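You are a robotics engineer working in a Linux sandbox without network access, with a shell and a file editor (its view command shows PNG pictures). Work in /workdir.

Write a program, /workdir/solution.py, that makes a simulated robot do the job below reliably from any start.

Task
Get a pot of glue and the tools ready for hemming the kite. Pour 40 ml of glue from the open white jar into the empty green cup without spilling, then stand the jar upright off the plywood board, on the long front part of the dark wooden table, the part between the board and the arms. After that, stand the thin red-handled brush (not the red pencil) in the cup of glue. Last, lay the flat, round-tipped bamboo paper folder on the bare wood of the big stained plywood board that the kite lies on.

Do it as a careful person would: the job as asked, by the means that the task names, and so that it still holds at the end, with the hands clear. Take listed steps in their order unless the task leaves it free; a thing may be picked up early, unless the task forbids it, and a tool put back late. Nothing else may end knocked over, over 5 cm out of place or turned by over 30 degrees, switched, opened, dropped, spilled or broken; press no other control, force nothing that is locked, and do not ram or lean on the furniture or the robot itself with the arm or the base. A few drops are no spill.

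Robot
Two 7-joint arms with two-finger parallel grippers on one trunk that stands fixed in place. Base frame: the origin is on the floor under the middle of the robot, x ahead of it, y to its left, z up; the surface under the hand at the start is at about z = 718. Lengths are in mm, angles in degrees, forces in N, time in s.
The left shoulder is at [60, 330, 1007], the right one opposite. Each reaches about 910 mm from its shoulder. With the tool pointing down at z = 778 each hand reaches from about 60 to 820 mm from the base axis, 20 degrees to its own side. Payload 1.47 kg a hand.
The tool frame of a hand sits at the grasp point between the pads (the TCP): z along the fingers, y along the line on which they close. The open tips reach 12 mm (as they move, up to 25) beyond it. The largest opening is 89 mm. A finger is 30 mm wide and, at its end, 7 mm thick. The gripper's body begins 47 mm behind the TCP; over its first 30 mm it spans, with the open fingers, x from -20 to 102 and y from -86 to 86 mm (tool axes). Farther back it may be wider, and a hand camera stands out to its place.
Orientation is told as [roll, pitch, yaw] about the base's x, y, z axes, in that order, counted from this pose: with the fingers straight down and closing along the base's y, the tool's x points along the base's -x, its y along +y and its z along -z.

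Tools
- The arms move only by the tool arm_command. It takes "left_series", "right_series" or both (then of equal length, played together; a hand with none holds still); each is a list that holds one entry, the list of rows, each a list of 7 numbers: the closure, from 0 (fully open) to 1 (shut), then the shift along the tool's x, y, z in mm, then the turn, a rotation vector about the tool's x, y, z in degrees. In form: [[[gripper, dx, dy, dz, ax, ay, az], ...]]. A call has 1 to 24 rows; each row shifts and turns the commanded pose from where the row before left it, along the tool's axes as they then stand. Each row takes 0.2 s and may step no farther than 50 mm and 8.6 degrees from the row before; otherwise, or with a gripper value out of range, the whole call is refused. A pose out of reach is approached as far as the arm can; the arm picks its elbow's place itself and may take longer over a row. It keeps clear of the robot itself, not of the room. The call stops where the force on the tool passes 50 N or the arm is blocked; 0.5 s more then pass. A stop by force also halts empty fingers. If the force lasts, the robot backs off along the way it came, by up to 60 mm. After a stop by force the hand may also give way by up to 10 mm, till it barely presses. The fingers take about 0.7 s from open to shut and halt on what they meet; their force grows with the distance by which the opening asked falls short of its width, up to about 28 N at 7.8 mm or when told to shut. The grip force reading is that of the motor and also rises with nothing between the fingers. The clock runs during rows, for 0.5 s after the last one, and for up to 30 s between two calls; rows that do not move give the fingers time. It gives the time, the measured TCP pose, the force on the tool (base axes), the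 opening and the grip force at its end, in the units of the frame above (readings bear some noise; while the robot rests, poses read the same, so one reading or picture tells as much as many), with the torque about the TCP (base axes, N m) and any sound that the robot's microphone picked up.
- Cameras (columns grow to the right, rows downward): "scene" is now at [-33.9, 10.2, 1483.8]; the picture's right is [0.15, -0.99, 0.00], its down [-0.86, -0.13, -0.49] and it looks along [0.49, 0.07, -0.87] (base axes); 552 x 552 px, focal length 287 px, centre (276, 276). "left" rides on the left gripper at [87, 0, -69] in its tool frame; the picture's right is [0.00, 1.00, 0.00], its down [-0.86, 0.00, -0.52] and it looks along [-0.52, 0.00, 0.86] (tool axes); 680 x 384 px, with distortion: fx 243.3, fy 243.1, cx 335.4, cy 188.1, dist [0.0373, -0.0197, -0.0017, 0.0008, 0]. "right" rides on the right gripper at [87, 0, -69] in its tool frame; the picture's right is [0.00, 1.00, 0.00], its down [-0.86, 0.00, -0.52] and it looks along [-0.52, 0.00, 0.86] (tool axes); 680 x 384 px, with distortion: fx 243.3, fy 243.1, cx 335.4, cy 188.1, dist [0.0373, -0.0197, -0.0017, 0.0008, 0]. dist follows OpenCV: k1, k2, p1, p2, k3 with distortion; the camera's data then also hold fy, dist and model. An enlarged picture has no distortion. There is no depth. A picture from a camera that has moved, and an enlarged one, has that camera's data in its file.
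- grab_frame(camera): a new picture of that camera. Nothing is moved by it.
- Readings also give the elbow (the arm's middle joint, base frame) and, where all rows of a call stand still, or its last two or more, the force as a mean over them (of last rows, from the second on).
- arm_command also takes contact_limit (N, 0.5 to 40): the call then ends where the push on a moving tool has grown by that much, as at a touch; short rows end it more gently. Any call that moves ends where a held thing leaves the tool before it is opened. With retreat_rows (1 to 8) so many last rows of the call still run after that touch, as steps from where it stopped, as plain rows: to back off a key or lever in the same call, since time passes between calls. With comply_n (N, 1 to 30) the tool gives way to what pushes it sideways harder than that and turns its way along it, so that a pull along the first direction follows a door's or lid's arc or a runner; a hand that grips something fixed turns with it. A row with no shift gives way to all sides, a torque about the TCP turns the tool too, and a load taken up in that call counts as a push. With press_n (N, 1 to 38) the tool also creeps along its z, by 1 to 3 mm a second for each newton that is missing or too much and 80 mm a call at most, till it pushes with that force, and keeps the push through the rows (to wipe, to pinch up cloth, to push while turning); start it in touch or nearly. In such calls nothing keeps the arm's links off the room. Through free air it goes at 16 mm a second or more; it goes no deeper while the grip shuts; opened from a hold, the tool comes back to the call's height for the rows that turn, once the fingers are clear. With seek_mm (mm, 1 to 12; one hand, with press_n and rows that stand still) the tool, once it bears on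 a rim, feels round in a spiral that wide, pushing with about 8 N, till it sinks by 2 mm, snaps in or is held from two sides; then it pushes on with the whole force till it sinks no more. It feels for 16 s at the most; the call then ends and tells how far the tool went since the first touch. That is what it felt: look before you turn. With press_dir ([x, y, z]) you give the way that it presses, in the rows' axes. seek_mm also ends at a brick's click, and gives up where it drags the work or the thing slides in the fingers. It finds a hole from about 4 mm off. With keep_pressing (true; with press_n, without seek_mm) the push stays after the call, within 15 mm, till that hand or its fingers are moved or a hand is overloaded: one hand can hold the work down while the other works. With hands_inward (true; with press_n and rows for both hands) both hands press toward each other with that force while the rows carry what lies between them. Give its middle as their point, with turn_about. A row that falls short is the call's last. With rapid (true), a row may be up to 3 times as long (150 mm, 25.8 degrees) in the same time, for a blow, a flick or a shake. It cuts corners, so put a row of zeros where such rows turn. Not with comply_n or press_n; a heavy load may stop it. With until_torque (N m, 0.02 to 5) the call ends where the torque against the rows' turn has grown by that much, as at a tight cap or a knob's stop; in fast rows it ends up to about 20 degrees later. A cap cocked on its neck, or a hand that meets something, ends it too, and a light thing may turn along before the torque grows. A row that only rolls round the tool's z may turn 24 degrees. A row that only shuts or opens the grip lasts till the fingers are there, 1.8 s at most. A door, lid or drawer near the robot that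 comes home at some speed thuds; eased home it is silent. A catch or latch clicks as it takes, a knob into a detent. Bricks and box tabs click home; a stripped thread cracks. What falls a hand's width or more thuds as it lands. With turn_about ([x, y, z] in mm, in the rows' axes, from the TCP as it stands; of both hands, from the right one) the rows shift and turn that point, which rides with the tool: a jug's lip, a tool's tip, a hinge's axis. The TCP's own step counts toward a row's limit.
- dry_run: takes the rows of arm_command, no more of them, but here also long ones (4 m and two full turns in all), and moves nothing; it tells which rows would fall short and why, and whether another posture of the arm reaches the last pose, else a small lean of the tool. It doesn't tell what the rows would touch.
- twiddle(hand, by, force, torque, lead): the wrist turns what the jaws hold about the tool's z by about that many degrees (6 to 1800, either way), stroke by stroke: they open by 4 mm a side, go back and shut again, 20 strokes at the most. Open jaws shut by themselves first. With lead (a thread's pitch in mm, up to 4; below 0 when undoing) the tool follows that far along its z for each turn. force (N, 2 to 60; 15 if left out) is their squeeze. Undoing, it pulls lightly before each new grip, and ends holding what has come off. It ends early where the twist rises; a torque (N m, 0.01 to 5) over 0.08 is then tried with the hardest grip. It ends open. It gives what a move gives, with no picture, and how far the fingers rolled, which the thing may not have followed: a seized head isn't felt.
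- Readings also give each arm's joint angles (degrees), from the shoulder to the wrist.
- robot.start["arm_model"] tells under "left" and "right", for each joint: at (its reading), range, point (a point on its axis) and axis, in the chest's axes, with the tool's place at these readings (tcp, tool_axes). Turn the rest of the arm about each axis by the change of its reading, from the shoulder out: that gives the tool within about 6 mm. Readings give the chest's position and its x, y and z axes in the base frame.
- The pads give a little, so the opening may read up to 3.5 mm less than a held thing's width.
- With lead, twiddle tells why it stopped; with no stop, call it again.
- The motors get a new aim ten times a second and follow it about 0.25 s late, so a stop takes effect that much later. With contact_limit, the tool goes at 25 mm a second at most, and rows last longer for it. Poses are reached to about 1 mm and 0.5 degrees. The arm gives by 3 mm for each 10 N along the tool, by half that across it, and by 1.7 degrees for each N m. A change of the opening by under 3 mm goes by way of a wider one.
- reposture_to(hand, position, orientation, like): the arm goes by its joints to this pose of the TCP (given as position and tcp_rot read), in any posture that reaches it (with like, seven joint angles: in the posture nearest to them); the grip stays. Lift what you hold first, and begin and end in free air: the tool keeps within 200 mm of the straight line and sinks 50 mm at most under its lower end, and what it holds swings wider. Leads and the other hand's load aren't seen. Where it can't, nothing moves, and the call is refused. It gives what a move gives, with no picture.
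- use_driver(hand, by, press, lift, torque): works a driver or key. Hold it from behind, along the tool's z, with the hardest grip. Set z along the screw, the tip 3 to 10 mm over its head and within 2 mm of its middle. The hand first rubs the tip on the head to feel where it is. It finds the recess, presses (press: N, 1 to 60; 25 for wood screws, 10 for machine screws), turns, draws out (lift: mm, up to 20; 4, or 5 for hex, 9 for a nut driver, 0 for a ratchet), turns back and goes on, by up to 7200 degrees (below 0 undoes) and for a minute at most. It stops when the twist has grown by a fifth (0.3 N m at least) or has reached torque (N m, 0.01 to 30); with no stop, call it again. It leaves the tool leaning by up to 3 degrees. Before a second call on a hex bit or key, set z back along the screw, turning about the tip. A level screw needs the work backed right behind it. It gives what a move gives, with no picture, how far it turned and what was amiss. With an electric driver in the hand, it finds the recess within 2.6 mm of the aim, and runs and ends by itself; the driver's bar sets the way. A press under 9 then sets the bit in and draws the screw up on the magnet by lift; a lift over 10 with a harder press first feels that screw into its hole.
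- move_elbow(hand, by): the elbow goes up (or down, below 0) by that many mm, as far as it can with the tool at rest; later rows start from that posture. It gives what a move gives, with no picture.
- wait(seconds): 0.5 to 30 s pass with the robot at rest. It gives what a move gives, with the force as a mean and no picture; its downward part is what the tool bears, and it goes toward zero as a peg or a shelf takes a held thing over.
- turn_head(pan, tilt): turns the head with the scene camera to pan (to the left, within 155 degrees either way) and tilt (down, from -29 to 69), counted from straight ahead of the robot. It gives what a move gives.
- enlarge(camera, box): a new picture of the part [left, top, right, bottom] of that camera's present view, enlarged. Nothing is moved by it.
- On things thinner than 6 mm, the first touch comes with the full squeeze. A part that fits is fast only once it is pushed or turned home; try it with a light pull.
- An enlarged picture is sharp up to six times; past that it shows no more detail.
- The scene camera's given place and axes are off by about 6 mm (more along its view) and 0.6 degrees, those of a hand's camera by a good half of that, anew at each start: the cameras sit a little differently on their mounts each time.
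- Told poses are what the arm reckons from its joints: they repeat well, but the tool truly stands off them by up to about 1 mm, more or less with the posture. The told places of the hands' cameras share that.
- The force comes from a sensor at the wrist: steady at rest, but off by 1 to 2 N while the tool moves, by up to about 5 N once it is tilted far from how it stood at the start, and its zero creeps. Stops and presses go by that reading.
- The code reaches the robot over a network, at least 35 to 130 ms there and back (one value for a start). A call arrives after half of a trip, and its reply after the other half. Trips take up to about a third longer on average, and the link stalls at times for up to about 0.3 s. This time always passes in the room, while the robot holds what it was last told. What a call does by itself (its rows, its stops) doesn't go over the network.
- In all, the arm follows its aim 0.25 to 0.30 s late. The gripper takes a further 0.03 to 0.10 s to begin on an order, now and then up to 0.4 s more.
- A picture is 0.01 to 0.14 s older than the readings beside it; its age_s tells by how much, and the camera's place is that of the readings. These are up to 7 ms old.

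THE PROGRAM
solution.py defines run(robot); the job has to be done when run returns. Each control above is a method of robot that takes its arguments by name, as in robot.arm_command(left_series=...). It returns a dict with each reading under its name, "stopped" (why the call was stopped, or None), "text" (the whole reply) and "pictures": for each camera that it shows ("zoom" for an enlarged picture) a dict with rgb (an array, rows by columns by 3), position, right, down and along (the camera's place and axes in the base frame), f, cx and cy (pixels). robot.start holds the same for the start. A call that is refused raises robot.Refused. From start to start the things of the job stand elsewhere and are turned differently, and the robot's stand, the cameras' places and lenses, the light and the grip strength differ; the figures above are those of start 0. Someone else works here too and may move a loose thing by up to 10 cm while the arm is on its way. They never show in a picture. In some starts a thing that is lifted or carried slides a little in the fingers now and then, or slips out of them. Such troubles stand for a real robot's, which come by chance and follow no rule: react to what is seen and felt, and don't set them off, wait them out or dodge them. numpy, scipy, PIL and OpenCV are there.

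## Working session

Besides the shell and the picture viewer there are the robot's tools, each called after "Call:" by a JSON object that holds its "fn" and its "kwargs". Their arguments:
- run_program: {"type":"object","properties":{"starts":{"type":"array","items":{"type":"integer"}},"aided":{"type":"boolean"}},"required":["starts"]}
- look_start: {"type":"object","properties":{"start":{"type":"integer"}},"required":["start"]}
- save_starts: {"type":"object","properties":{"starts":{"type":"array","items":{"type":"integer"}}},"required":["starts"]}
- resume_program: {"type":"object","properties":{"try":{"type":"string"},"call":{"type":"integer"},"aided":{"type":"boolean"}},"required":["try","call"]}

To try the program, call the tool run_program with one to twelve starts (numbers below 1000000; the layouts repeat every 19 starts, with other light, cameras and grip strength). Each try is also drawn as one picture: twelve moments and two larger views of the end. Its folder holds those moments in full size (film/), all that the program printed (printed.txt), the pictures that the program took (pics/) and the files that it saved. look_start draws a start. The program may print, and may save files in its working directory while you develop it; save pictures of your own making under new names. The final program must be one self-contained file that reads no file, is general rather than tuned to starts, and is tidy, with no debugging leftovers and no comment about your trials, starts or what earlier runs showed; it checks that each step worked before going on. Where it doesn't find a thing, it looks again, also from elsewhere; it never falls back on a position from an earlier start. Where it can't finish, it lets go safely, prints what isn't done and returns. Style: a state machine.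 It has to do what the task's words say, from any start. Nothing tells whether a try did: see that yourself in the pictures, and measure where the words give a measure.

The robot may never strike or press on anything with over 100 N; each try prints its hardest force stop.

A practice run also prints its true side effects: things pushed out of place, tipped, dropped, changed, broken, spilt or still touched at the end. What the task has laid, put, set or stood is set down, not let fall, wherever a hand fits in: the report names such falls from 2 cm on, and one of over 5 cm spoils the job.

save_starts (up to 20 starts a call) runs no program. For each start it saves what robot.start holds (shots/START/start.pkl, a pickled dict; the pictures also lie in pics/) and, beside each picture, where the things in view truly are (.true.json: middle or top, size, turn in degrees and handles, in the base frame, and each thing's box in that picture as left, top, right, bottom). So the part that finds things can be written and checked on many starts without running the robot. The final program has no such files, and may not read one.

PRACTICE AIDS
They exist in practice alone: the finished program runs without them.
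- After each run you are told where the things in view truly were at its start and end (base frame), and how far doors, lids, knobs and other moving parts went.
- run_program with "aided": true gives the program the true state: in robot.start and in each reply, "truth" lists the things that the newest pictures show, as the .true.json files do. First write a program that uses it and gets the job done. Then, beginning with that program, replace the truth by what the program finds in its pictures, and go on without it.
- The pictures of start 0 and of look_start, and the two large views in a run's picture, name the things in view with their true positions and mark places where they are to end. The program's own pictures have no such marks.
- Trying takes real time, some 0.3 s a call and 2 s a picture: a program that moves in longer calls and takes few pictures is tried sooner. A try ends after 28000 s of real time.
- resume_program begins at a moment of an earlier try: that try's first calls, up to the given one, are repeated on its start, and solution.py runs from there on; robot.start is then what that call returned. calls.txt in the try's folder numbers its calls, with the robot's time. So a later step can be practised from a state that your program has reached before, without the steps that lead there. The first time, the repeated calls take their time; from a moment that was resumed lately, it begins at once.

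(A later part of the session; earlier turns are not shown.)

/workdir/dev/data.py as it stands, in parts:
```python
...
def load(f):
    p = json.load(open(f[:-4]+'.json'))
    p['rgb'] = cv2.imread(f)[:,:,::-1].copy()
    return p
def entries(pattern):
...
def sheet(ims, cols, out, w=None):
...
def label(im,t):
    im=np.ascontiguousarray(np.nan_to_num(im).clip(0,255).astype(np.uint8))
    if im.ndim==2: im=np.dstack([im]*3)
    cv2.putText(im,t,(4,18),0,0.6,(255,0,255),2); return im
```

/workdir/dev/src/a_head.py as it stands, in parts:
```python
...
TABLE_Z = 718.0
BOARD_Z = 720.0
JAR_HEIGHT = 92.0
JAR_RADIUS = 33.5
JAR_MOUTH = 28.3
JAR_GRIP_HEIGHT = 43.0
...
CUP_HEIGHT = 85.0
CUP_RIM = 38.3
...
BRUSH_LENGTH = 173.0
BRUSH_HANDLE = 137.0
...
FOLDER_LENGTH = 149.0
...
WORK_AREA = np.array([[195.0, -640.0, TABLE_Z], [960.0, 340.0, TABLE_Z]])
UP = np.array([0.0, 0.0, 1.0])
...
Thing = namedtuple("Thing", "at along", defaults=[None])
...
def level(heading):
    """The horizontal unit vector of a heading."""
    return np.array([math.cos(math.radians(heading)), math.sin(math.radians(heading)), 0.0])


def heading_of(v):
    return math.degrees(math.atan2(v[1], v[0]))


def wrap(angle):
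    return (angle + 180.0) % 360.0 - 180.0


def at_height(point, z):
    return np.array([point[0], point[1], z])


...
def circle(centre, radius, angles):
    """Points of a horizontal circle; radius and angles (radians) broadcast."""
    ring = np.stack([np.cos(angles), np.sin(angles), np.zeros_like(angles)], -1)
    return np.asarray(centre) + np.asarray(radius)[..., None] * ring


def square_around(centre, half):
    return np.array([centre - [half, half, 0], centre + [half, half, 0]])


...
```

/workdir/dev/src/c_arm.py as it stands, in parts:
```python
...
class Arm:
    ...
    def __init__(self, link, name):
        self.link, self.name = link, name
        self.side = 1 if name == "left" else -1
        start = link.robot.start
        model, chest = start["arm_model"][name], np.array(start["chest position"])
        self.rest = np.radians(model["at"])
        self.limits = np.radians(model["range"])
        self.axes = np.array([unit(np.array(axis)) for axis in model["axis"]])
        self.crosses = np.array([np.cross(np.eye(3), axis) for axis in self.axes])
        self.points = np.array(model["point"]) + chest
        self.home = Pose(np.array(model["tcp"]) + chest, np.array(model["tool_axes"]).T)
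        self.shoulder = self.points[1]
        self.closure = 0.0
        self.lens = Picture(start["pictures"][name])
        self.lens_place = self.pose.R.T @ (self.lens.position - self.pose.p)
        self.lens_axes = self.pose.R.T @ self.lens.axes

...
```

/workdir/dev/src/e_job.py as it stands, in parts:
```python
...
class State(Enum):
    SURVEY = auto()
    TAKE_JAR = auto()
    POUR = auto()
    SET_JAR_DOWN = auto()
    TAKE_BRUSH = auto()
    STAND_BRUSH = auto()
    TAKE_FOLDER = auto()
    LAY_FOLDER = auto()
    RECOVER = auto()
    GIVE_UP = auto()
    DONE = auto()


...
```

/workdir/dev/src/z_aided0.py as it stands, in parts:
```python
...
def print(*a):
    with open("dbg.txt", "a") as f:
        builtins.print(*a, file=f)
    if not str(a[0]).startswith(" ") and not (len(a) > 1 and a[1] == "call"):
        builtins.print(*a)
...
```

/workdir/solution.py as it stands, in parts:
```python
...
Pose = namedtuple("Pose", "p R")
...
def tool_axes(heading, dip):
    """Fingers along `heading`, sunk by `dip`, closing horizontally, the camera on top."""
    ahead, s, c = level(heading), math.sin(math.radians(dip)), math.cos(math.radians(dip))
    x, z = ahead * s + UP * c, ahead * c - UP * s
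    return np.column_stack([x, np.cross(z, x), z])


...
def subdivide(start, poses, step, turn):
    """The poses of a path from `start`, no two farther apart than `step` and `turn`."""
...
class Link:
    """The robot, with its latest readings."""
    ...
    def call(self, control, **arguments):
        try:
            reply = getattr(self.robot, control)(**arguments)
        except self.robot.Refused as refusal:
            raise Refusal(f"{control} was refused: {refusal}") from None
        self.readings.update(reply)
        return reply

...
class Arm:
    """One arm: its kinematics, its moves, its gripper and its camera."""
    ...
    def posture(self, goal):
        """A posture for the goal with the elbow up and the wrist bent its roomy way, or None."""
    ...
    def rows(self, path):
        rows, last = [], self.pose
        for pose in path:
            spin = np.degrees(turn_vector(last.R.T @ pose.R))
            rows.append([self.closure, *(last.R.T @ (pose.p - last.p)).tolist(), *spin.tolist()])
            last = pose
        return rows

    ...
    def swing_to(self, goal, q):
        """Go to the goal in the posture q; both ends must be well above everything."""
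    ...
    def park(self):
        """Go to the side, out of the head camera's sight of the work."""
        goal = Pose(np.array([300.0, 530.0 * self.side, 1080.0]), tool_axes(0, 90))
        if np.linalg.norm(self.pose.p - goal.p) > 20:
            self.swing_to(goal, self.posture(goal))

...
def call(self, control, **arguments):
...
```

```bash
cd /workdir; grep "stop 20" runs/010_start36/dbg.txt | cut -c120-; grep "stop 88" runs/010_start30/dbg.txt | cut -c100-;  sed -n 17,26p runs/010_start36/calls.txt; python3 - <<'E'
import sys; sys.path.insert(0,'/workdir/dev')
from data import *
E=[e for e in entries('010_start36')]
for e in E:
    j=e['truth']['jar']
    if j and e['n']<54 and e['n']>15: print(e['n'],e['time'],j['centre'],j['tilt'],np.round(e['p']))
sheet([label(load(e['file'])['rgb'],f"{e['n']} {e['state']}") for e in E if e['n'] in (18,40,43,45,48,50,52,64)],4,'/tmp/a.png',1800)
for s in (20,21,23,24,25,26,28,30,32,33,37):
    out=[]
    for e in entries(f'010_start{s}'):
        if e['held']=='jar' and e['truth']['jar']:
            v=np.array(e['R']).T@(np.array(e['truth']['jar']['centre'])-e['p']); out.append('%d,%d'%(v[0],v[2]))
    print(s,*out)
E
```

```text
red one [[300.0, 530.3, 1079.9], [709.5, -26.2, 893.5]] [[-0.1, -0.1, 0.1], [0.8, 0.6, 0.4]]
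w the measured one [[373.3, -172.8, 972.7], [301.9, -529.2, 1078.7]] [[3.5, 1.4, -1.4], [0.9, 1.0, -0.7]]
17 19.0 s arm_command
18 19.1 s enlarge
19 20.6 s arm_command
20 22.9 s arm_command
21 23.9 s arm_command
22 25.4 s arm_command
23 26.5 s arm_command
24 29.2 s reposture_to
25 30.3 s turn_head
26 30.4 s grab_frame
16 17.3 [710.0, -26.0, 766.0] 0 [708. -27. 762.]
18 19.0 [710.0, -25.0, 766.0] 0 [708. -27. 762.]
26 30.3 [712.0, -24.0, 766.0] 0 [ 300. -530. 1080.]
27 30.3 [712.0, -24.0, 766.0] 0 [ 300. -530. 1080.]
28 30.3 [712.0, -24.0, 766.0] 0 [ 300. -530. 1080.]
29 30.3 [712.0, -24.0, 766.0] 0 [ 300. -530. 1080.]
30 30.3 [712.0, -24.0, 766.0] 0 [ 300. -530. 1080.]
31 30.3 [712.0, -24.0, 766.0] 0 [ 300. -530. 1080.]
34 35.1 [712.0, -24.0, 766.0] 0 [ 642. -146.  930.]
36 36.9 [712.0, -24.0, 766.0] 0 [678. -86. 792.]
38 40.7 [712.0, -24.0, 766.0] 0 [710. -25. 762.]
40 42.6 [711.0, -24.0, 766.0] 0 [710. -25. 762.]
43 46.0 [712.0, -23.0, 880.0] 0 [711. -24. 892.]
45 50.5 [530.0, -74.0, 890.0] 48 [524. -58. 902.]
46 50.5 [530.0, -74.0, 890.0] 48 [524. -58. 902.]
48 52.5 [520.0, -52.0, 837.0] 56 [513. -36. 847.]
50 55.8 [504.0, -10.0, 864.0] 7 [504. -10. 884.]
52 59.0 [359.0, 239.0, 860.0] 10 [360. 239. 884.]
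20 3,1 4,1 4,0 4,0 3,1 3,0 3,0
21 2,0 2,0 2,0 2,0 1,0 2,0 2,0
23 3,0 3,0 3,2 3,2 2,1 3,0 2,0
24 3,0 2,0 2,0 2,0 2,1 3,1 3,1
25 3,1 4,0 3,1 3,2 3,1 2,2 3,2
26 3,0 4,0 4,0 4,0 3,0 3,0 3,0
28 3,0 3,0 2,0 2,0 2,-1 2,0 1,0
30 3,0 -11,4 -11,3 -11,3 -12,3 -12,5 -11,6
32 3,0 2,0 3,0 3,0 2,2 3,0 3,1
33 4,0 4,0 3,0 3,0 3,-1 3,0 3,0
37 3,0 4,0 1,0 1,0 1,0 2,0 1,0
```

View /tmp/a.png

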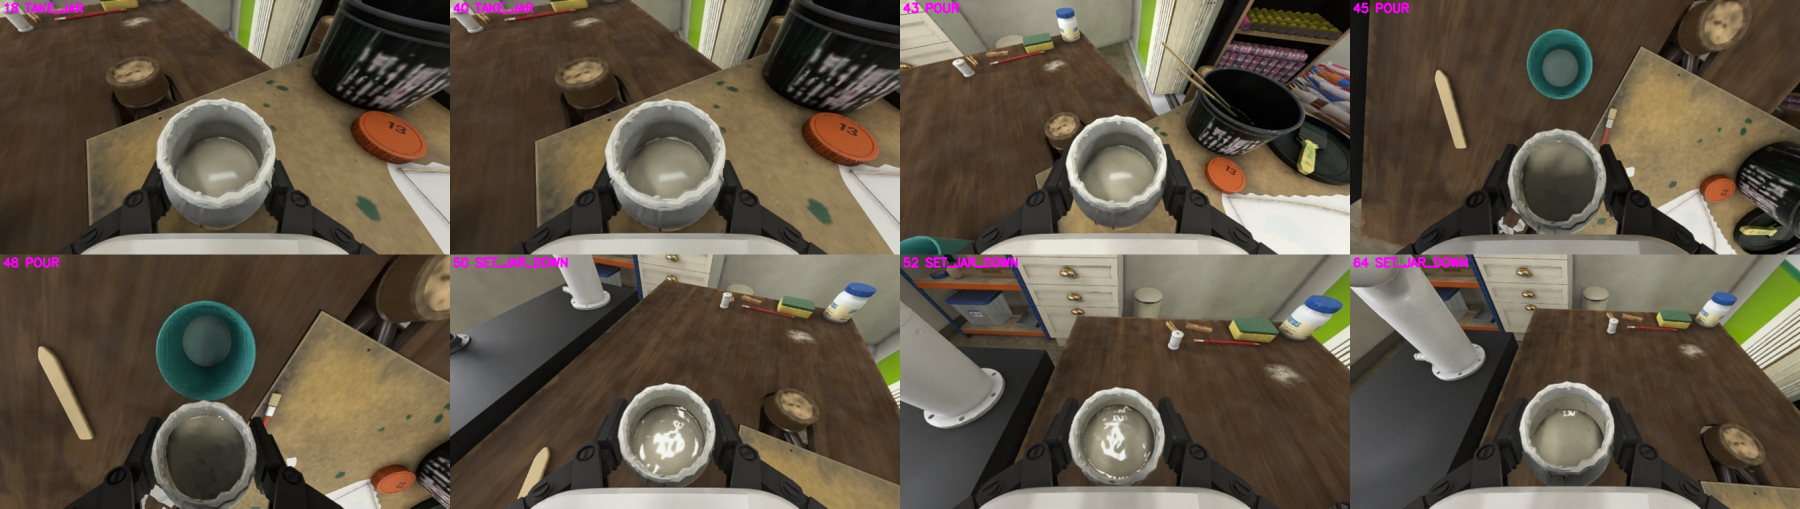

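```bash
cd /workdir; cat dev/src/{a_head,b0_pic,c_arm,d_plan}.py > solution.py; cat >> solution.py <<'E'
def run(robot):
    L=Link(robot); R,Le=Arm(L,'right'),Arm(L,'left')
    R.park(); Le.park()
    def dry(arm,*poses):
        path=subdivide(arm.pose,poses,100,30)
        t=L.call('dry_run',**{arm.name+'_series':[arm.rows(path)]})
        return t
    g=Pose(np.array([330,-230,930.]),tool_axes(78,90)); R.swing_to(g,R.posture(g))
    for xy in ((260,-250),(230,-267),(210,-300)):
        for hd in (78,):
            r=dry(R,Pose(np.array([*xy,930.]),tool_axes(hd,90)),Pose(np.array([*xy,741.]),tool_axes(hd,90))); print('R',xy,hd,r['text'][:330])
            r=dry(R,Pose(np.array([330,-230,800.]),tool_axes(hd,90)),Pose(np.array([*xy,790.]),tool_axes(hd,90)),Pose(np.array([*xy,741.]),tool_axes(hd,90))); print('R low',xy,hd,r['text'][:200])
    print(r.keys())
    R.park()
    for hd in (-102,78):
        g=Pose(np.array([330,-200,930.]),tool_axes(hd,90)); q=Le.posture(g); print(hd,None if q is None else np.degrees(q).round())
        if q is None: continue
        Le.swing_to(g,q)
        for xy in ((260,-250),(230,-267),(210,-300),(250,-330),(230,-400)):
            r=dry(Le,Pose(np.array([*xy,930.]),tool_axes(hd,90)),Pose(np.array([*xy,741.]),tool_axes(hd,90))); print('L',xy,hd,r['text'][:200])
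E
```

```text
(no output)
```

Call:
{"fn": "run_program", "kwargs": {"starts": [15], "aided": true}}

```text
start 15: the program ran to its end; ended at 18 s after 22 calls; force stops 0; side effects: none; picture: runs/011_start15/film.png
truly, at the start (base frame, mm): glue jar middle [817.0, -54.0, 766.0], turned -58.0 degrees; rinse cup middle [555.0, -23.0, 761.0], turned 66.0 degrees; bench front leaf top [375.0, 47.0, 718.0], turned -90.0 degrees; glue brush middle [682.0, 33.0, 723.0], turned -80.0 degrees; bamboo paper folder middle [280.0, -97.0, 721.0], turned 22.0 degrees; plywood work board top [910.0, -230.0, 720.0], turned -90.0 degrees
truly, at the end (base frame, mm): glue jar middle [817.0, -54.0, 766.0], turned -58.0 degrees; rinse cup middle [555.0, -23.0, 761.0], turned 66.0 degrees; bench front leaf top [375.0, 47.0, 718.0], turned -90.0 degrees; glue brush middle [682.0, 33.0, 723.0], turned -80.0 degrees; bamboo paper folder middle [280.0, -97.0, 721.0], turned 22.0 degrees; paper offcut middle [490.0, -337.0, 720.0], its own corners [[468.0, -298.0, 718.0], [478.0, -350.0, 722.0], [507.0, -380.0, 718.0], [499.0, -276.0, 718.0]], 100% lying open; paper offcut middle [522.0, -303.0, 719.0], its own corners [[500.0, -273.0, 718.0], [469.0, -296.0, 718.0], [558.0, -336.0, 718.0], [555.0, -303.0, 718.0]], 100% lying open; paper offcut middle [552.0, -270.0, 719.0], its own corners [[532.0, -257.0, 723.0], [535.0, -294.0, 719.0], [567.0, -305.0, 718.0], [568.0, -246.0, 718.0]], 100% lying open; paper offcut middle [485.0, -408.0, 720.0], its own corners [[449.0, -394.0, 718.0], [460.0, -420.0, 718.0], [494.0, -423.0, 721.0], [518.0, -395.0, 718.0]], 100% lying open; paper offcut middle [523.0, -385.0, 720.0], its own corners [[502.0,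 -377.0, 719.0], [507.0, -387.0, 719.0], [545.0, -400.0, 718.0], [531.0, -378.0, 718.0]], 100% lying open; paper offcut middle [547.0, -364.0, 720.0], its own corners [[542.0, -339.0, 718.0], [533.0, -380.0, 718.0], [558.0, -373.0, 720.0], [559.0, -353.0, 718.0]], 100% lying open; line spool middle [505.0, -478.0, 738.0], turned -70.0 degrees; small open bag middle [505.0, -478.0, 734.0]; paper scrap middle [713.0, -117.0, 721.0], its own corners [[700.0, -113.0, 720.0], [715.0, -130.0, 720.0], [724.0, -124.0, 720.0], [712.0, -103.0, 720.0]], 100% lying open
R (260, -250) 78 every row is in reach
R low (260, -250) 78 every row is in reach
R (230, -267) 78 every row is in reach
R low (230, -267) 78 every row is in reach
R (210, -300) 78 right hand would fall short: row 4 (row 4: joint 2, 4 at its end (1 is at the shoulder); short by 79.0 mm and 0.0 degrees; no clear posture reaches the last pose from here; it does with the tool turned by [6.0, 29.0, 0.0] degrees about the base axes)
R low (210, -300) 78 right hand would fall short: row 4, 5 (row 4: joint 4 at its end (1 is at the shoulder); short by 20.0 mm and 0.0 degrees; no clear posture reaches the last pose from here; it does with the tool turne
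dict_keys(['stopped', 'text', 'right hand would fall short', 'truth', 'pictures'])
-102 [ 63.  26.   0.  89.  -0.  66. -39.]
L (260, -250) -102 every row is in reach
L (230, -267) -102 left hand would fall short: row 2, 3, 4 (row 2: the arm would meet the other arm; short by 24.0 mm and 0.0 degrees; another posture of the arm reaches the last pose)
L (210, -300) -102 left hand would fall short: row 2, 3, 4 (row 2: the arm would meet the other arm; short by 57.0 mm and 0.0 degrees; no clear posture reaches the last pose from here; it does with the tool turned by [-
L (250, -330) -102 every row is in reach
L (230, -400) -102 left hand would fall short: row 3, 4, 5 (row 3: the arm is stretched; short by 63.0 mm and 0.0 degrees; no clear posture reaches the last pose from here; it does with the tool turned by [-29.0, 6.0, 0
78 [ 64.  26.  -1.  89.   1.  66. 141.]
L (260, -250) 78 every row is in reach
L (230, -267) 78 left hand would fall short: row 2, 3 (row 2: the arm would meet the other arm; short by 25.0 mm and 0.0 degrees; another posture of the arm reaches the last pose)
L (210, -300) 78 left hand would fall short: row 2, 3, 4 (row 2: the arm would meet the other arm; short by 57.0 mm and 0.0 degrees; no clear posture reaches the last pose from here; it does with the tool turned by [-
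L (250, -330) 78 every row is in reach
L (230, -400) 78 left hand would fall short: row 3, 4, 5 (row 3: the arm is stretched; short by 62.0 mm and 0.0 degrees; no clear posture reaches the last pose from here; it does with the tool turned by [-29.0, 6.0, 0
```

```bash
cd /workdir; python3 - <<'E'
import sys; sys.path.insert(0,'/workdir/dev')
from data import *
ims=[]
for s in (21,30,37):
    E=[e for e in entries(f'010_start{s}') if e['camera']!='scene']
    sel=[e for e in E if e['held']=='brush'][:5]
    sel=[sel[0],sel[2],sel[3],sel[4]]+[e for e in E if e['held']=='folder'][-1:]
    ims+=[label(load(e['file'])['rgb'],f"{s} {e['n']} {e['state']}") for e in sel]
sheet(ims,5,'/tmp/a.png',2000)
ims=[]
for s in (20,21,23,24,25,26,28,30,32,33,36,37):
    e=[e for e in entries(f'010_start{s}')][1]
    ims.append(label(load(e['file'])['rgb'][60:440],f"{s}"))
sheet(ims,4,'/tmp/b.png',1900)
E
```

```text
(no output)
```

View /tmp/a.png

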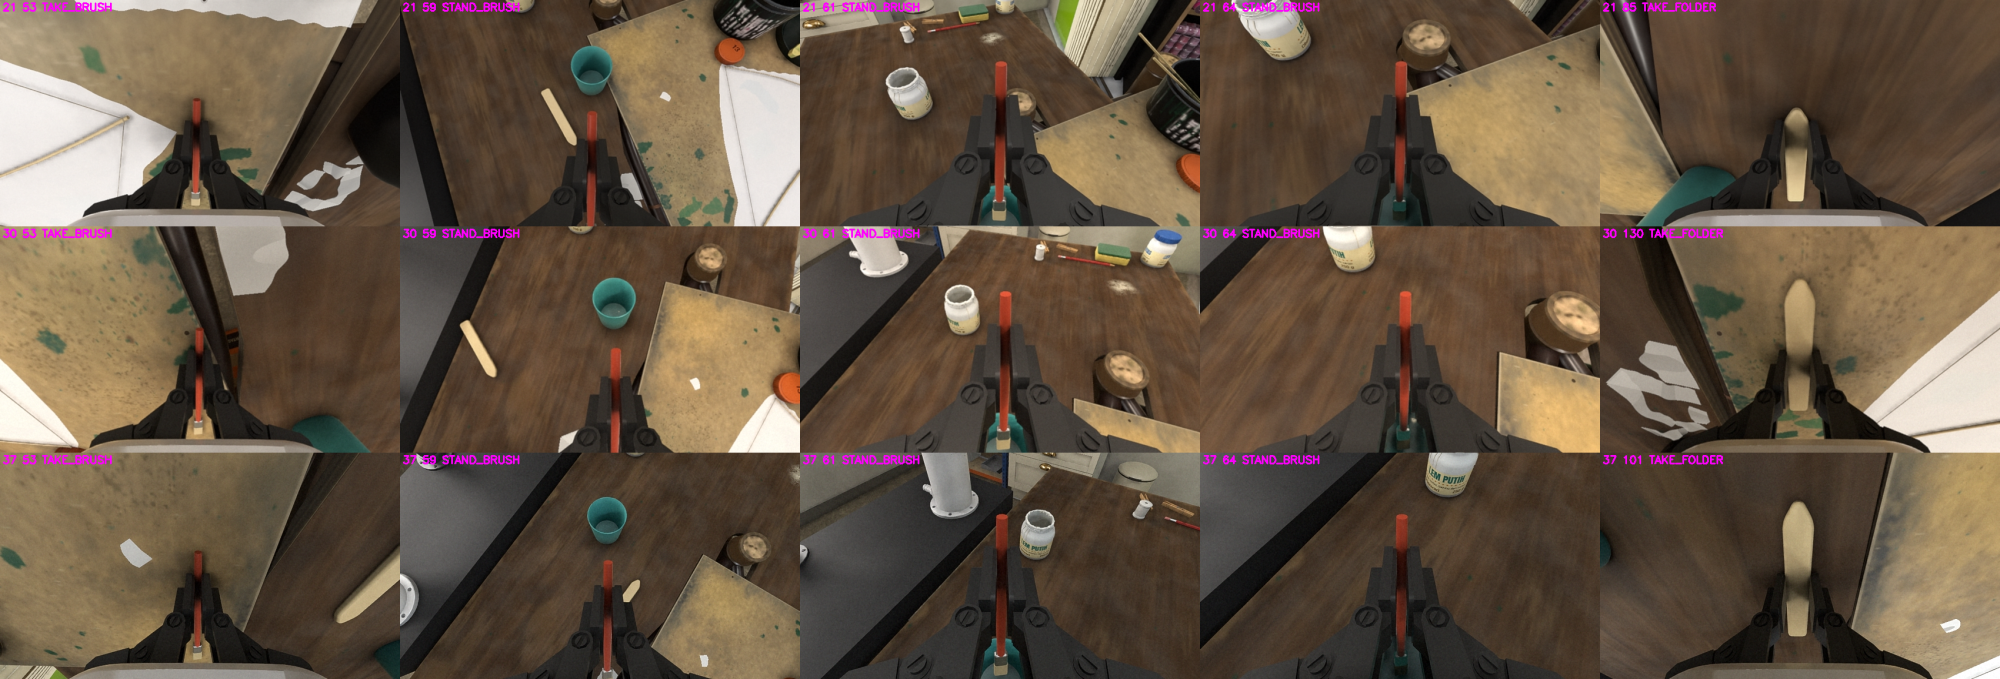

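View /tmp/b.png

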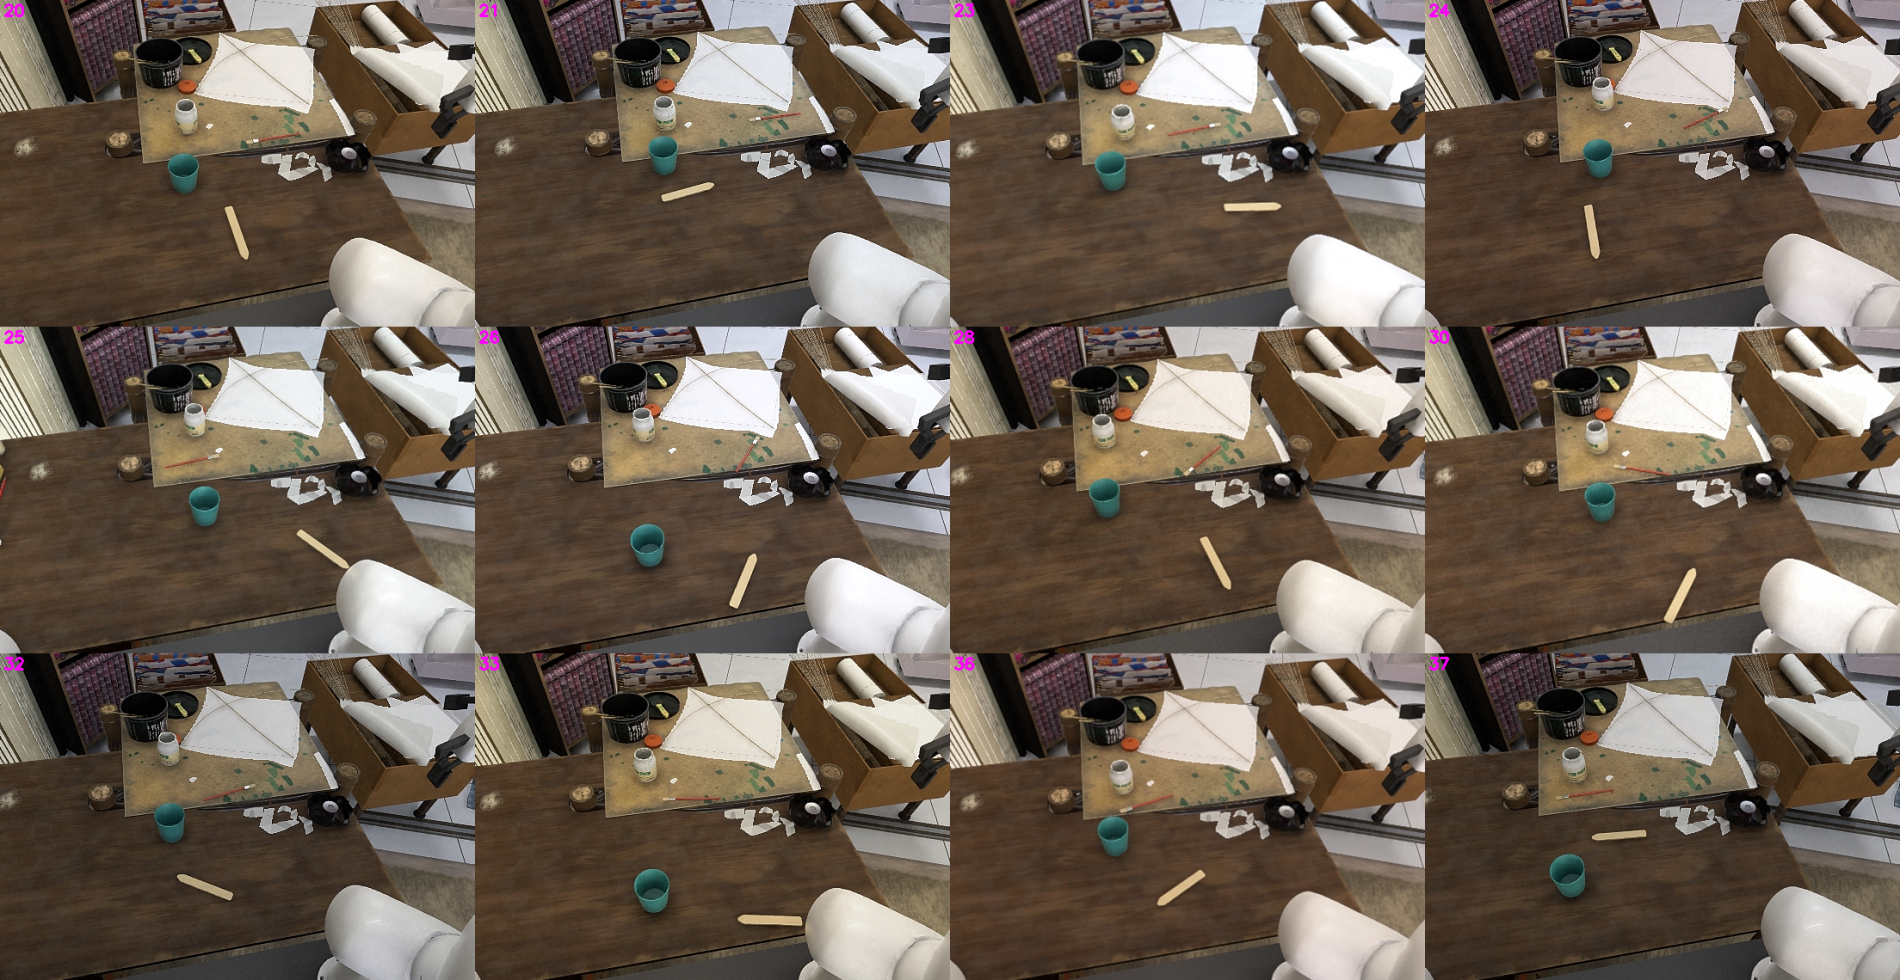

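```bash
cd /workdir; python3 - <<'E'
import sys; sys.path.insert(0,'/workdir/dev')
from data import *
from collections import defaultdict
from scipy.ndimage import map_coordinates
def proj(p,P):
    d=np.array(P,float)-p['position']; z=d@p['along']
    return np.stack([p['cx']+p['f']*(d@p['right'])/z,p['cy']+p['f']*(d@p['down'])/z],-1)
S=defaultdict(list)
def lv(h): return np.array([np.cos(np.radians(h)),np.sin(np.radians(h)),0])
def samp(p,P):
    uv=proj(p,P); h,w=p['rgb'].shape[:2]
    ok=(uv[...,0]>1)&(uv[...,0]<w-2)&(uv[...,1]>1)&(uv[...,1]<h-2)
    uv=uv[ok]
    return p['rgb'][uv[:,1].round().astype(int),uv[:,0].round().astype(int)].astype(float)
for e in entries('0[01][09]_*'):
    if e['held'] or e['done']>0 and e['camera']=='scene': continue
    if e['camera']=='scene' and e['k']<2: continue
    p=load(e['file']); T=e['truth']; cam='head' if e['camera']=='scene' else 'hand'
    g=np.stack(np.meshgrid(np.arange(-1,1.01,.1),np.arange(-1,1.01,.1)),-1).reshape(-1,2)
    def best(name,P,score,frac):
        c=samp(p,P)
        if len(c)<0.9*len(P): return
        s=score(c); c=c[s>=np.quantile(s,1-frac)]; S[name,cam].append(np.median(c,0))
    def patch(c,a,b): return np.array(c)+g[:,:1]*a+g[:,1:]*b
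    if T['brush'] and e['done']<3 and e['state'] in('SURVEY','TAKE_BRUSH'):
        a=lv(T['brush']['yaw']); n=np.cross([0,0,1],a)
        best('brush',patch(np.array(T['brush']['centre'])-20*a,30*a,15*n),lambda c:c[:,0]/(c[:,1]+8),0.1)
        best('board',patch(np.array(T['brush']['centre'])-20*a+[35,0,0],30*a,10*n),lambda c:c[:,0]*0,1)
    if T['folder'] and e['state'] in('SURVEY','TAKE_FOLDER') and T['folder']['centre'][0]<600:
        a=lv(T['folder']['yaw']); n=np.cross([0,0,1],a)
        best('folder',patch(T['folder']['centre'],30*a,20*n),lambda c:c[:,1],0.3)
        best('table',patch(T['folder']['centre'],30*a,40*n),lambda c:-c[:,1],0.6)
    if T['cup'] and cam=='head':
        best('cup',patch(T['cup']['centre'],np.array([0,30,0]),np.array([0,0,30])),lambda c:c[:,1]/(c[:,0]+5),0.8)
    if T['jar'] and e['state'] in('SURVEY','TAKE_JAR'):
        best('jarwhite',patch(np.array(T['jar']['centre'])+[0,0,35],np.array([0,30,0]),np.array([30,0,0])),lambda c:c[:,2],0.3)
for k in sorted(S):
    v=np.array(S[k]); q=lambda x:np.quantile(x,[.02,.15,.5,.85,.98]).round(2)
    print(k,len(v),'G',q(v[:,1]).astype(int),'lnR/G',q(np.log((v[:,0]+4)/(v[:,1]+4))),'lnG/B',q(np.log((v[:,1]+4)/(v[:,2]+4))))
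E
```

```text
('board', 'hand') 34 G [ 32  40  96 133 143] lnR/G [0.09 0.12 0.15 0.19 0.29] lnG/B [0.12 0.19 0.28 0.38 0.45]
('board', 'head') 30 G [102 108 127 138 158] lnR/G [0.11 0.13 0.16 0.21 0.21] lnG/B [0.23 0.27 0.36 0.39 0.4 ]
('brush', 'hand') 34 G [46 59 68 79 87] lnR/G [0.7  0.75 0.81 0.86 0.91] lnG/B [0.17 0.21 0.25 0.33 0.41]
('brush', 'head') 28 G [ 45  54  69  76 111] lnR/G [0.19 0.77 0.82 0.87 0.91] lnG/B [0.21 0.26 0.3  0.35 0.38]
('cup', 'head') 25 G [ 57  60  74  97 111] lnR/G [-0.98 -0.96 -0.83 -0.65 -0.51] lnG/B [-0.01  0.02  0.05  0.07  0.08]
('folder', 'hand') 34 G [123 150 180 203 213] lnR/G [0.08 0.1  0.13 0.15 0.21] lnG/B [0.23 0.25 0.27 0.32 0.32]
('folder', 'head') 20 G [165 179 191 205 214] lnR/G [0.08 0.09 0.1  0.13 0.15] lnG/B [0.21 0.23 0.25 0.28 0.29]
('jarwhite', 'hand') 51 G [162 175 192 208 227] lnR/G [-0.03  0.    0.02  0.05  0.11] lnG/B [-0.01  0.01  0.04  0.08  0.13]
('jarwhite', 'head') 23 G [178 180 196 205 217] lnR/G [-0.01 -0.    0.02  0.04  0.06] lnG/B [-0.01  0.    0.04  0.05  0.07]
('table', 'hand') 34 G [32 39 52 59 69] lnR/G [0.2  0.22 0.25 0.29 0.36] lnG/B [0.23 0.24 0.27 0.31 0.39]
('table', 'head') 20 G [50 51 59 64 65] lnR/G [0.09 0.21 0.24 0.27 0.3 ] lnG/B [0.19 0.21 0.25 0.3  0.32]
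```

```bash
cd /workdir/dev/src; rm b0_pic.py; cat > b_see.py <<'E'
# ---------------------------------------------------------------- pictures

class Picture:
    """A pinhole picture that is sampled at points of the room."""

    def __init__(self, shot):
        self.rgb = np.asarray(shot["rgb"], np.float32)
        self.position = np.array(shot["position"], float)
        self.axes = np.column_stack([shot["right"], shot["down"], shot["along"]]).astype(float)
        self.f = float(shot["f"])
        self.centre = np.array([shot["cx"], shot["cy"]], float)

    def project(self, points):
        local = (np.asarray(points) - self.position) @ self.axes
        return self.centre + self.f * local[..., :2] / np.maximum(local[..., 2:], 1.0)

    def shows(self, points):
        uv = self.project(points)
        return np.all((uv > 1) & (uv < np.array(self.rgb.shape[1::-1]) - 2), -1)

    def sample(self, points):
        """The colours at a grid of points; outside the picture they are those of its border."""
        uv = np.clip(self.project(points), -9, 2000).astype(np.float32)
        return cv2.remap(self.rgb, uv, None, cv2.INTER_LINEAR, borderMode=cv2.BORDER_REPLICATE)


def redness(rgb):
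    """About 0.8 for the brush, 0.2 for wood, 0 for paper and glue, -0.8 for the cup."""
    return np.log((rgb[..., 0] + 4) / (rgb[..., 1] + 4))


def yellowness(rgb):
    """About 0.3 for wood and bamboo, 0 for paper, metal, the jar and the cup."""
    return np.log((rgb[..., 1] + 4) / (rgb[..., 2] + 4))


def paleness(rgb):
    return np.log(rgb[..., 2] + 8)


def greenness(rgb):
    """From 0 to 1: how much a colour is the cup's."""
    return np.clip((-0.1 - redness(rgb)) / 0.35, 0, 1) * np.clip((0.27 - abs(yellowness(rgb))) / 0.1, 0, 1)


def grid(centre, along, halves, step):
    """A level rectangle of points: rows follow each other along `along`, columns to its left."""
    a, b = (np.arange(-round(half / step), round(half / step) + 1) * step for half in halves)
    return centre + a[:, None, None] * along + b[:, None] * np.cross(UP, along)


def chart(area, z, step):
    return grid(at_height(area.mean(0), z), level(0), (area[1] - area[0])[:2] / 2, step)


def ring_mean(image, inner, outer, step):
    reach = math.ceil(outer / step)
    radius = np.hypot(*np.mgrid[-reach:reach + 1, -reach:reach + 1]) * step
    kernel = ((radius >= inner) & (radius <= outer)).astype(np.float32)
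    return cv2.filter2D(image.astype(np.float32), -1, kernel / kernel.sum(), borderType=cv2.BORDER_CONSTANT)


def peak(score):
    return np.unravel_index(np.argmax(score), score.shape)


def steepest_rise(profiles, positions, blur):
    """Where each profile rises most steeply, and by how much it rises there."""
    slope = ndimage.gaussian_filter1d(profiles, blur, axis=1, order=1, mode="nearest")
    at = np.clip(slope.argmax(1), 1, len(positions) - 2)
    before, top, after = (slope[np.arange(len(slope)), at + k] for k in (-1, 0, 1))
    fraction = np.clip((after - before) / np.maximum(2 * (2 * top - before - after), 1e-9), -1, 1)
    return np.interp(at + fraction, np.arange(len(positions)), positions), top * blur * 2.5


def fit_circle(picture, channel, least, centre, radius, reaches, free, frame=np.eye(3)):
    """Fit a circle to the edge where the channel rises outward; give its centre and the share of it seen.

    The circle lies in the frame's x-y plane.  If `free`, its size in the picture gives its distance.
    """
    angles = np.linspace(0, 2 * math.pi, 90, endpoint=False)
    outward = circle(np.zeros(3), 1.0, angles)
    share = 0.0
    for reach in reaches:
        radii = radius + np.linspace(-reach, reach, 41)
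        points = centre + radii[:, None] * (outward @ frame.T)[:, None]
        blur = max(0.5, np.linalg.norm(centre - picture.position) / picture.f) * 20 / reach
        edge, rise = steepest_rise(channel(picture.sample(points)), radii, min(blur, 8))
        good = (rise > least) & (abs(edge - radius) < 0.9 * reach) & picture.shows(points).all(1)
        if good.sum() < 20:
            return centre, 0.0
        found = (edge[:, None] * outward)[good, :2]

        def misfit(v):
            return np.linalg.norm(found - v[:2], axis=1) - radius - free * v[2]

        shift = least_squares(misfit, np.zeros(3), loss="cauchy", f_scale=0.12 * reach).x
        share = np.sum(abs(misfit(shift)) < 1.3) / len(angles)
        centre = centre + frame[:, :2] @ shift[:2]
        centre = picture.position + (centre - picture.position) * radius / (radius + free * shift[2])
    return centre, share


# ---------------------------------------------------------------- the things

def find_rim(picture, near, free):
    rim, share = fit_circle(picture, lambda rgb: -greenness(rgb), 0.35, near, CUP_RIM, (9, 5, 3), free)
    return rim if share > 0.3 else None


def find_cup(picture, area):
    """A green ring at the height of the rim, with no green around its far side."""
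    points = chart(area, TABLE_Z + CUP_HEIGHT, 2)
    green = greenness(picture.sample(points)) * picture.shows(points)
    score = ring_mean(green, 31, 36, 2) - 0.6 * ring_mean(green, 41, 47, 2)
    best = peak(score)
    rim = find_rim(picture, points[best], False) if score[best] > 0.35 else None
    return None if rim is None else Thing(at_height(rim, TABLE_Z))


def jar_likeness(picture, mouths, frame):
    """How well a white ring around a grey hollow shows at each of the places."""
    angles = np.linspace(0, 2 * math.pi, 16, endpoint=False)
    shape = np.vstack([circle(np.zeros(3), radius, angles) for radius in (JAR_MOUTH - 2.3, 18.0, 8.0)])
    rgb = picture.sample(mouths[:, None] + shape @ frame.T)
    ring, hollow = paleness(rgb[:, :16]), paleness(rgb[:, 16:32])
    tint = np.maximum(abs(redness(rgb) - 0.02) - 0.09, 0) + np.maximum(abs(yellowness(rgb) - 0.06) - 0.13, 0)
    darkness = np.maximum(np.median(ring, 1) - np.median(paleness(rgb[:, 16:]), 1) - 1.3, 0)
    return np.sort(np.clip(ring - hollow, -0.3, 0.5), 1)[:, :12].mean(1) - 5 * tint.mean(1) - darkness


def find_jar(picture, area):
    points = chart(area, BOARD_Z + JAR_HEIGHT - 1, 2)
    rgb = picture.sample(points)
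    white = (rgb[..., 2] > 95) & (yellowness(rgb) < 0.17) & (abs(redness(rgb)) < 0.17) & picture.shows(points)
    mouths = points[ring_mean(white, 23, 29, 2) > 0.6]
    if not len(mouths):
        return None
    score = np.concatenate([jar_likeness(picture, part, np.eye(3)) for part in np.array_split(mouths, 1 + len(mouths) // 20000)])
    if score.max() < 0.1:
        return None
    mouth, share = fit_circle(picture, paleness, 0.12, mouths[score.argmax()], JAR_BORE, (5, 3), False)
    return Thing(at_height(mouth, BOARD_Z - 1)) if share > 0.4 else None


def ferrule_likeness(picture, end, outward):
    """How well a grey ferrule and tan bristles go on from an end of the red handle."""
    def colour(ahead, aside):
        patch = grid(end + ahead * outward + aside * np.cross(UP, outward), outward, (5, 2), 1)
        return np.median(picture.sample(patch), (0, 1))

    def standing_out(ahead):
        return min(np.abs(np.log((colour(ahead, 0) + 4) / (colour(ahead, aside) + 4))).max() for aside in (-12, 12))

    ferrule, bristles = colour(9, 0), colour(27, 0)
    grey = 0.2 - abs(yellowness(ferrule) - 0.02) - abs(redness(ferrule) - 0.02)
    tan = min(yellowness(bristles) - 0.1, redness(bristles), 0.3 - redness(bristles), paleness(bristles) - 3.8)
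    return min(grey, 0.15) + min(tan, 0.05) + 0.3 * min(standing_out(9), 0.3) + 0.3 * min(standing_out(27), 0.2)


def find_brush(picture, area):
    """A thin red rod, no longer than the handle, with a ferrule and bristles at one end."""
    points = chart(area, BOARD_Z + 4, 1)
    rgb = cv2.GaussianBlur(picture.sample(points), (0, 0), 1)
    red = (redness(rgb) > 0.5) & (yellowness(rgb) < 0.55) & (rgb[..., 0] > 30) & picture.shows(points)
    labels, _ = ndimage.label(cv2.dilate(red.astype(np.uint8), np.ones((7, 7), np.uint8)))
    brushes = []
    for number, box in enumerate(ndimage.find_objects(labels), 1):
        rod = points[box][red[box] & (labels[box] == number)]
        if len(rod) < 120:
            continue
        middle = rod.mean(0)
        along, across, _ = np.linalg.svd(rod - middle, full_matrices=False)[2]
        low, high = np.percentile((rod - middle) @ along, [0.3, 99.7])
        if 40 < high - low < BRUSH_HANDLE + 12 and np.std((rod - middle) @ across) < 4:
            for end, outward in ((middle + high * along, along), (middle + low * along, -along)):
                score = ferrule_likeness(picture, end, outward) + (high - low) / 1000
                brushes.append((score, Thing(end - (BRUSH_HANDLE - BRUSH_LENGTH / 2) * outward, outward)))
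    return max(brushes, key=lambda brush: brush[0])[1] if brushes else None


def best_bar(picture, area, headings, step):
    """The best match of a tan bar of the folder's size that is paler than what lies around it."""
    best, bar = -np.inf, None
    half = np.linalg.norm(area[1] - area[0]) / 2 + FOLDER_LENGTH / 2
    for heading in headings:
        points = grid(at_height(area.mean(0), BOARD_Z + 5), level(heading), (half, half), step)
        rgb = picture.sample(points)

        def mean(image, length, width):
            return cv2.blur(image, (int(width / step) // 2 * 2 + 1, int(length / step) // 2 * 2 + 1))

        def at(image, along, aside=0):
            return np.roll(image, (-round(along / step), -round(aside / step)), (0, 1))

        pale = paleness(rgb)
        inside, line, cross = mean(pale, 24, 14), mean(pale, 24, 3), mean(pale, 5, 8)
        flank = np.minimum(inside - np.maximum(at(line, 0, 14), at(line, 0, -14)), 0.6)
        flanks = np.sort([at(flank, along) for along in (-48, -24, 0, 24, 48)], 0)
        ends = np.minimum([at(cross, way * 68) - at(cross, way * 80) for way in (-1, 1)], 0.6)
        colour = mean(rgb, 120, 12)
        tint = np.maximum(abs(yellowness(colour) - 0.27) - 0.1, 0) + np.maximum(abs(redness(colour) - 0.13) - 0.1, 0)
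        sharp = mean(at(line, 0, 8) + at(line, 0, -8) - at(line, 0, 14) - at(line, 0, -14), 100, 1)
        score = 0.6 * flanks[:3].mean(0) + 0.4 * ends.mean(0) + 0.05 * sharp - 5 * tint
        within = np.all((points[..., :2] >= area[0, :2]) & (points[..., :2] <= area[1, :2]), -1)
        score[~(within & picture.shows(points))] = -np.inf
        if score.max() > best:
            best, bar = score.max(), Thing(points[peak(score)], level(heading))
    return best, bar


def find_folder(picture, area):
    _, bar = best_bar(picture, area, range(0, 180, 6), 2.8)
    if bar is None:
        return None
    score, bar = best_bar(picture, square_around(bar.at, 10), heading_of(bar.along) + np.arange(-4.5, 5, 1.5), 1)
    return bar if score > 0.12 else None


FINDERS = {"cup": find_cup, "jar": find_jar, "brush": find_brush, "folder": find_folder}


E
sed -i 's/^JAR_MOUTH = 28.3/JAR_MOUTH = 28.3\nJAR_BORE = 23.7/' a_head.py
cd /workdir; cat > dev/ev.py <<'E'
import sys, time; sys.path.insert(0,'/workdir/dev')
from data import *
exec(''.join(open('/workdir/dev/src/'+n+'.py').read() for n in ('a_head','b_see')))
def cases(name, pattern='0[01]*'):
    for e in entries(pattern):
        t=e['truth'][name]
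        if not t or e['held']==name or (name=='brush' and e['done']>2): continue
        if e['file'].endswith('scene.png'): continue
        c=np.array(t['centre'],float)
        if e['camera']=='scene':
            if e['state']!='SURVEY': continue
            if e['k']==1 or (e['k']>1 and json.load(open(e['file'][:-4]+'.json'))['f']<700): yield e,'over',WORK_AREA,t; continue
            p=json.load(open(e['file'][:-4]+'.json')); d=c-p['position']
            uv=np.array([p['cx']+p['f']*(d@p['right'])/(d@p['along']),p['cy']+p['f']*(d@p['down'])/(d@p['along'])])
            if np.abs(uv-276).max()<120: yield e,'zoom',square_around(c+[13,-7,0],130),t
        else:
            st=e['state']
            if (name,st) in (('jar','TAKE_JAR'),('brush','TAKE_BRUSH'),('folder','TAKE_FOLDER')) and not e['held'] or name=='cup' and (st=='POUR' and e['k']>0 or st=='STAND_BRUSH' and e['k']==0 and e['run']>'010'):
                yield e,'hand',square_around(c+[13,-7,0],150),t
if __name__=='__main__':
  for name in sys.argv[1:]:
    R={}; bad=[]; T=0; seen=set()
    for e,kind,area,t in cases(name):
        key=(e['run'],kind,tuple(t['centre']),e['done']>2 if name=='cup' else 0)
        if kind!='hand' and key in seen: continue
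        seen.add(key)
        p=Picture(load(e['file'])); t0=time.time(); r=FINDERS[name](p,area); T=max(T,time.time()-t0)
        if r is None: R.setdefault(kind,[]).append([np.nan]*3); bad.append((e['run'],e['n'],kind,None)); continue
        d=r.at[:2]-t['centre'][:2]; a=0
        if r.along is not None:
            a=wrap(heading_of(r.along)-t['yaw']); 
            if name=='folder': a=wrap(2*a)/2
        R.setdefault(kind,[]).append([*d,a])
        if np.hypot(*d)>(9 if kind=='hand' else 35) or abs(a)>5: bad.append((e['run'],e['n'],kind,d.round().tolist(),round(a)))
    for k,v in R.items():
        v=np.array(v); print(name,k,len(v),'miss',np.isnan(v[:,0]).sum(),'med',np.nanmedian(v,0).round(1),'q90',np.nanquantile(abs(v),.9,axis=0).round(1))
    print(' T',round(T,2),bad[:14])
E
python3 dev/ev.py cup jar brush & python3 dev/ev.py folder; wait
```

```text
cup over 32 miss 0 med [3.6 1.5 0. ] q90 [13.3 17.6  0. ]
cup zoom 32 miss 0 med [3.2 0.5 0. ] q90 [12.6 17.2  0. ]
cup hand 59 miss 0 med [0.  1.8 0. ] q90 [3.4 5.  0. ]
 T 0.07 []
jar over 32 miss 0 med [ 3.3 -0.4  0. ] q90 [14.3 18.7  0. ]
jar zoom 32 miss 0 med [ 1.5 -1.5  0. ] q90 [12.5 17.8  0. ]
jar hand 51 miss 3 med [0.4 0.3 0. ] q90 [4.7 5.3 0. ]
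 T 0.16 [('010_start24', 16, 'hand', None), ('010_start36', 16, 'hand', None), ('010_start36', 38, 'hand', None)]
brush over 18 miss 0 med [ 4.3  2.9 -0.1] q90 [ 12.7  28.1 179.4]
brush zoom 18 miss 0 med [3.7 0.5 0.2] q90 [14.2 23.3  0.9]
brush hand 34 miss 0 med [ 0.1  0.8 -0.1] q90 [4.4 6.4 0.7]
 T 0.1 [('009_start10', 5, 'over', [11.0, 28.0], -180), ('009_start15', 48, 'hand', [-9.0, 36.0], 179), ('009_start15', 54, 'over', [-12.0, 38.0], 179), ('009_start15', 55, 'zoom', [-14.0, 38.0], 180), ('010_start26', 5, 'over', [-13.0, 27.0], -179)]
folder over 34 miss 0 med [ 5.  -2.1  0. ] q90 [14.3 16.9  1. ]
folder zoom 34 miss 0 med [ 3.7 -4.8  0. ] q90 [12.3 16.8  1. ]
folder hand 38 miss 0 med [-3.6 -1.5  0. ] q90 [6.7 7.  1. ]
 T 1.42 [('010_start25', 78, 'hand', [-5.0, -8.0], 0), ('010_start26', 78, 'hand', [-9.0, 0.0], 1), ('010_start26', 80, 'hand', [-10.0, 0.0], 1)]
```

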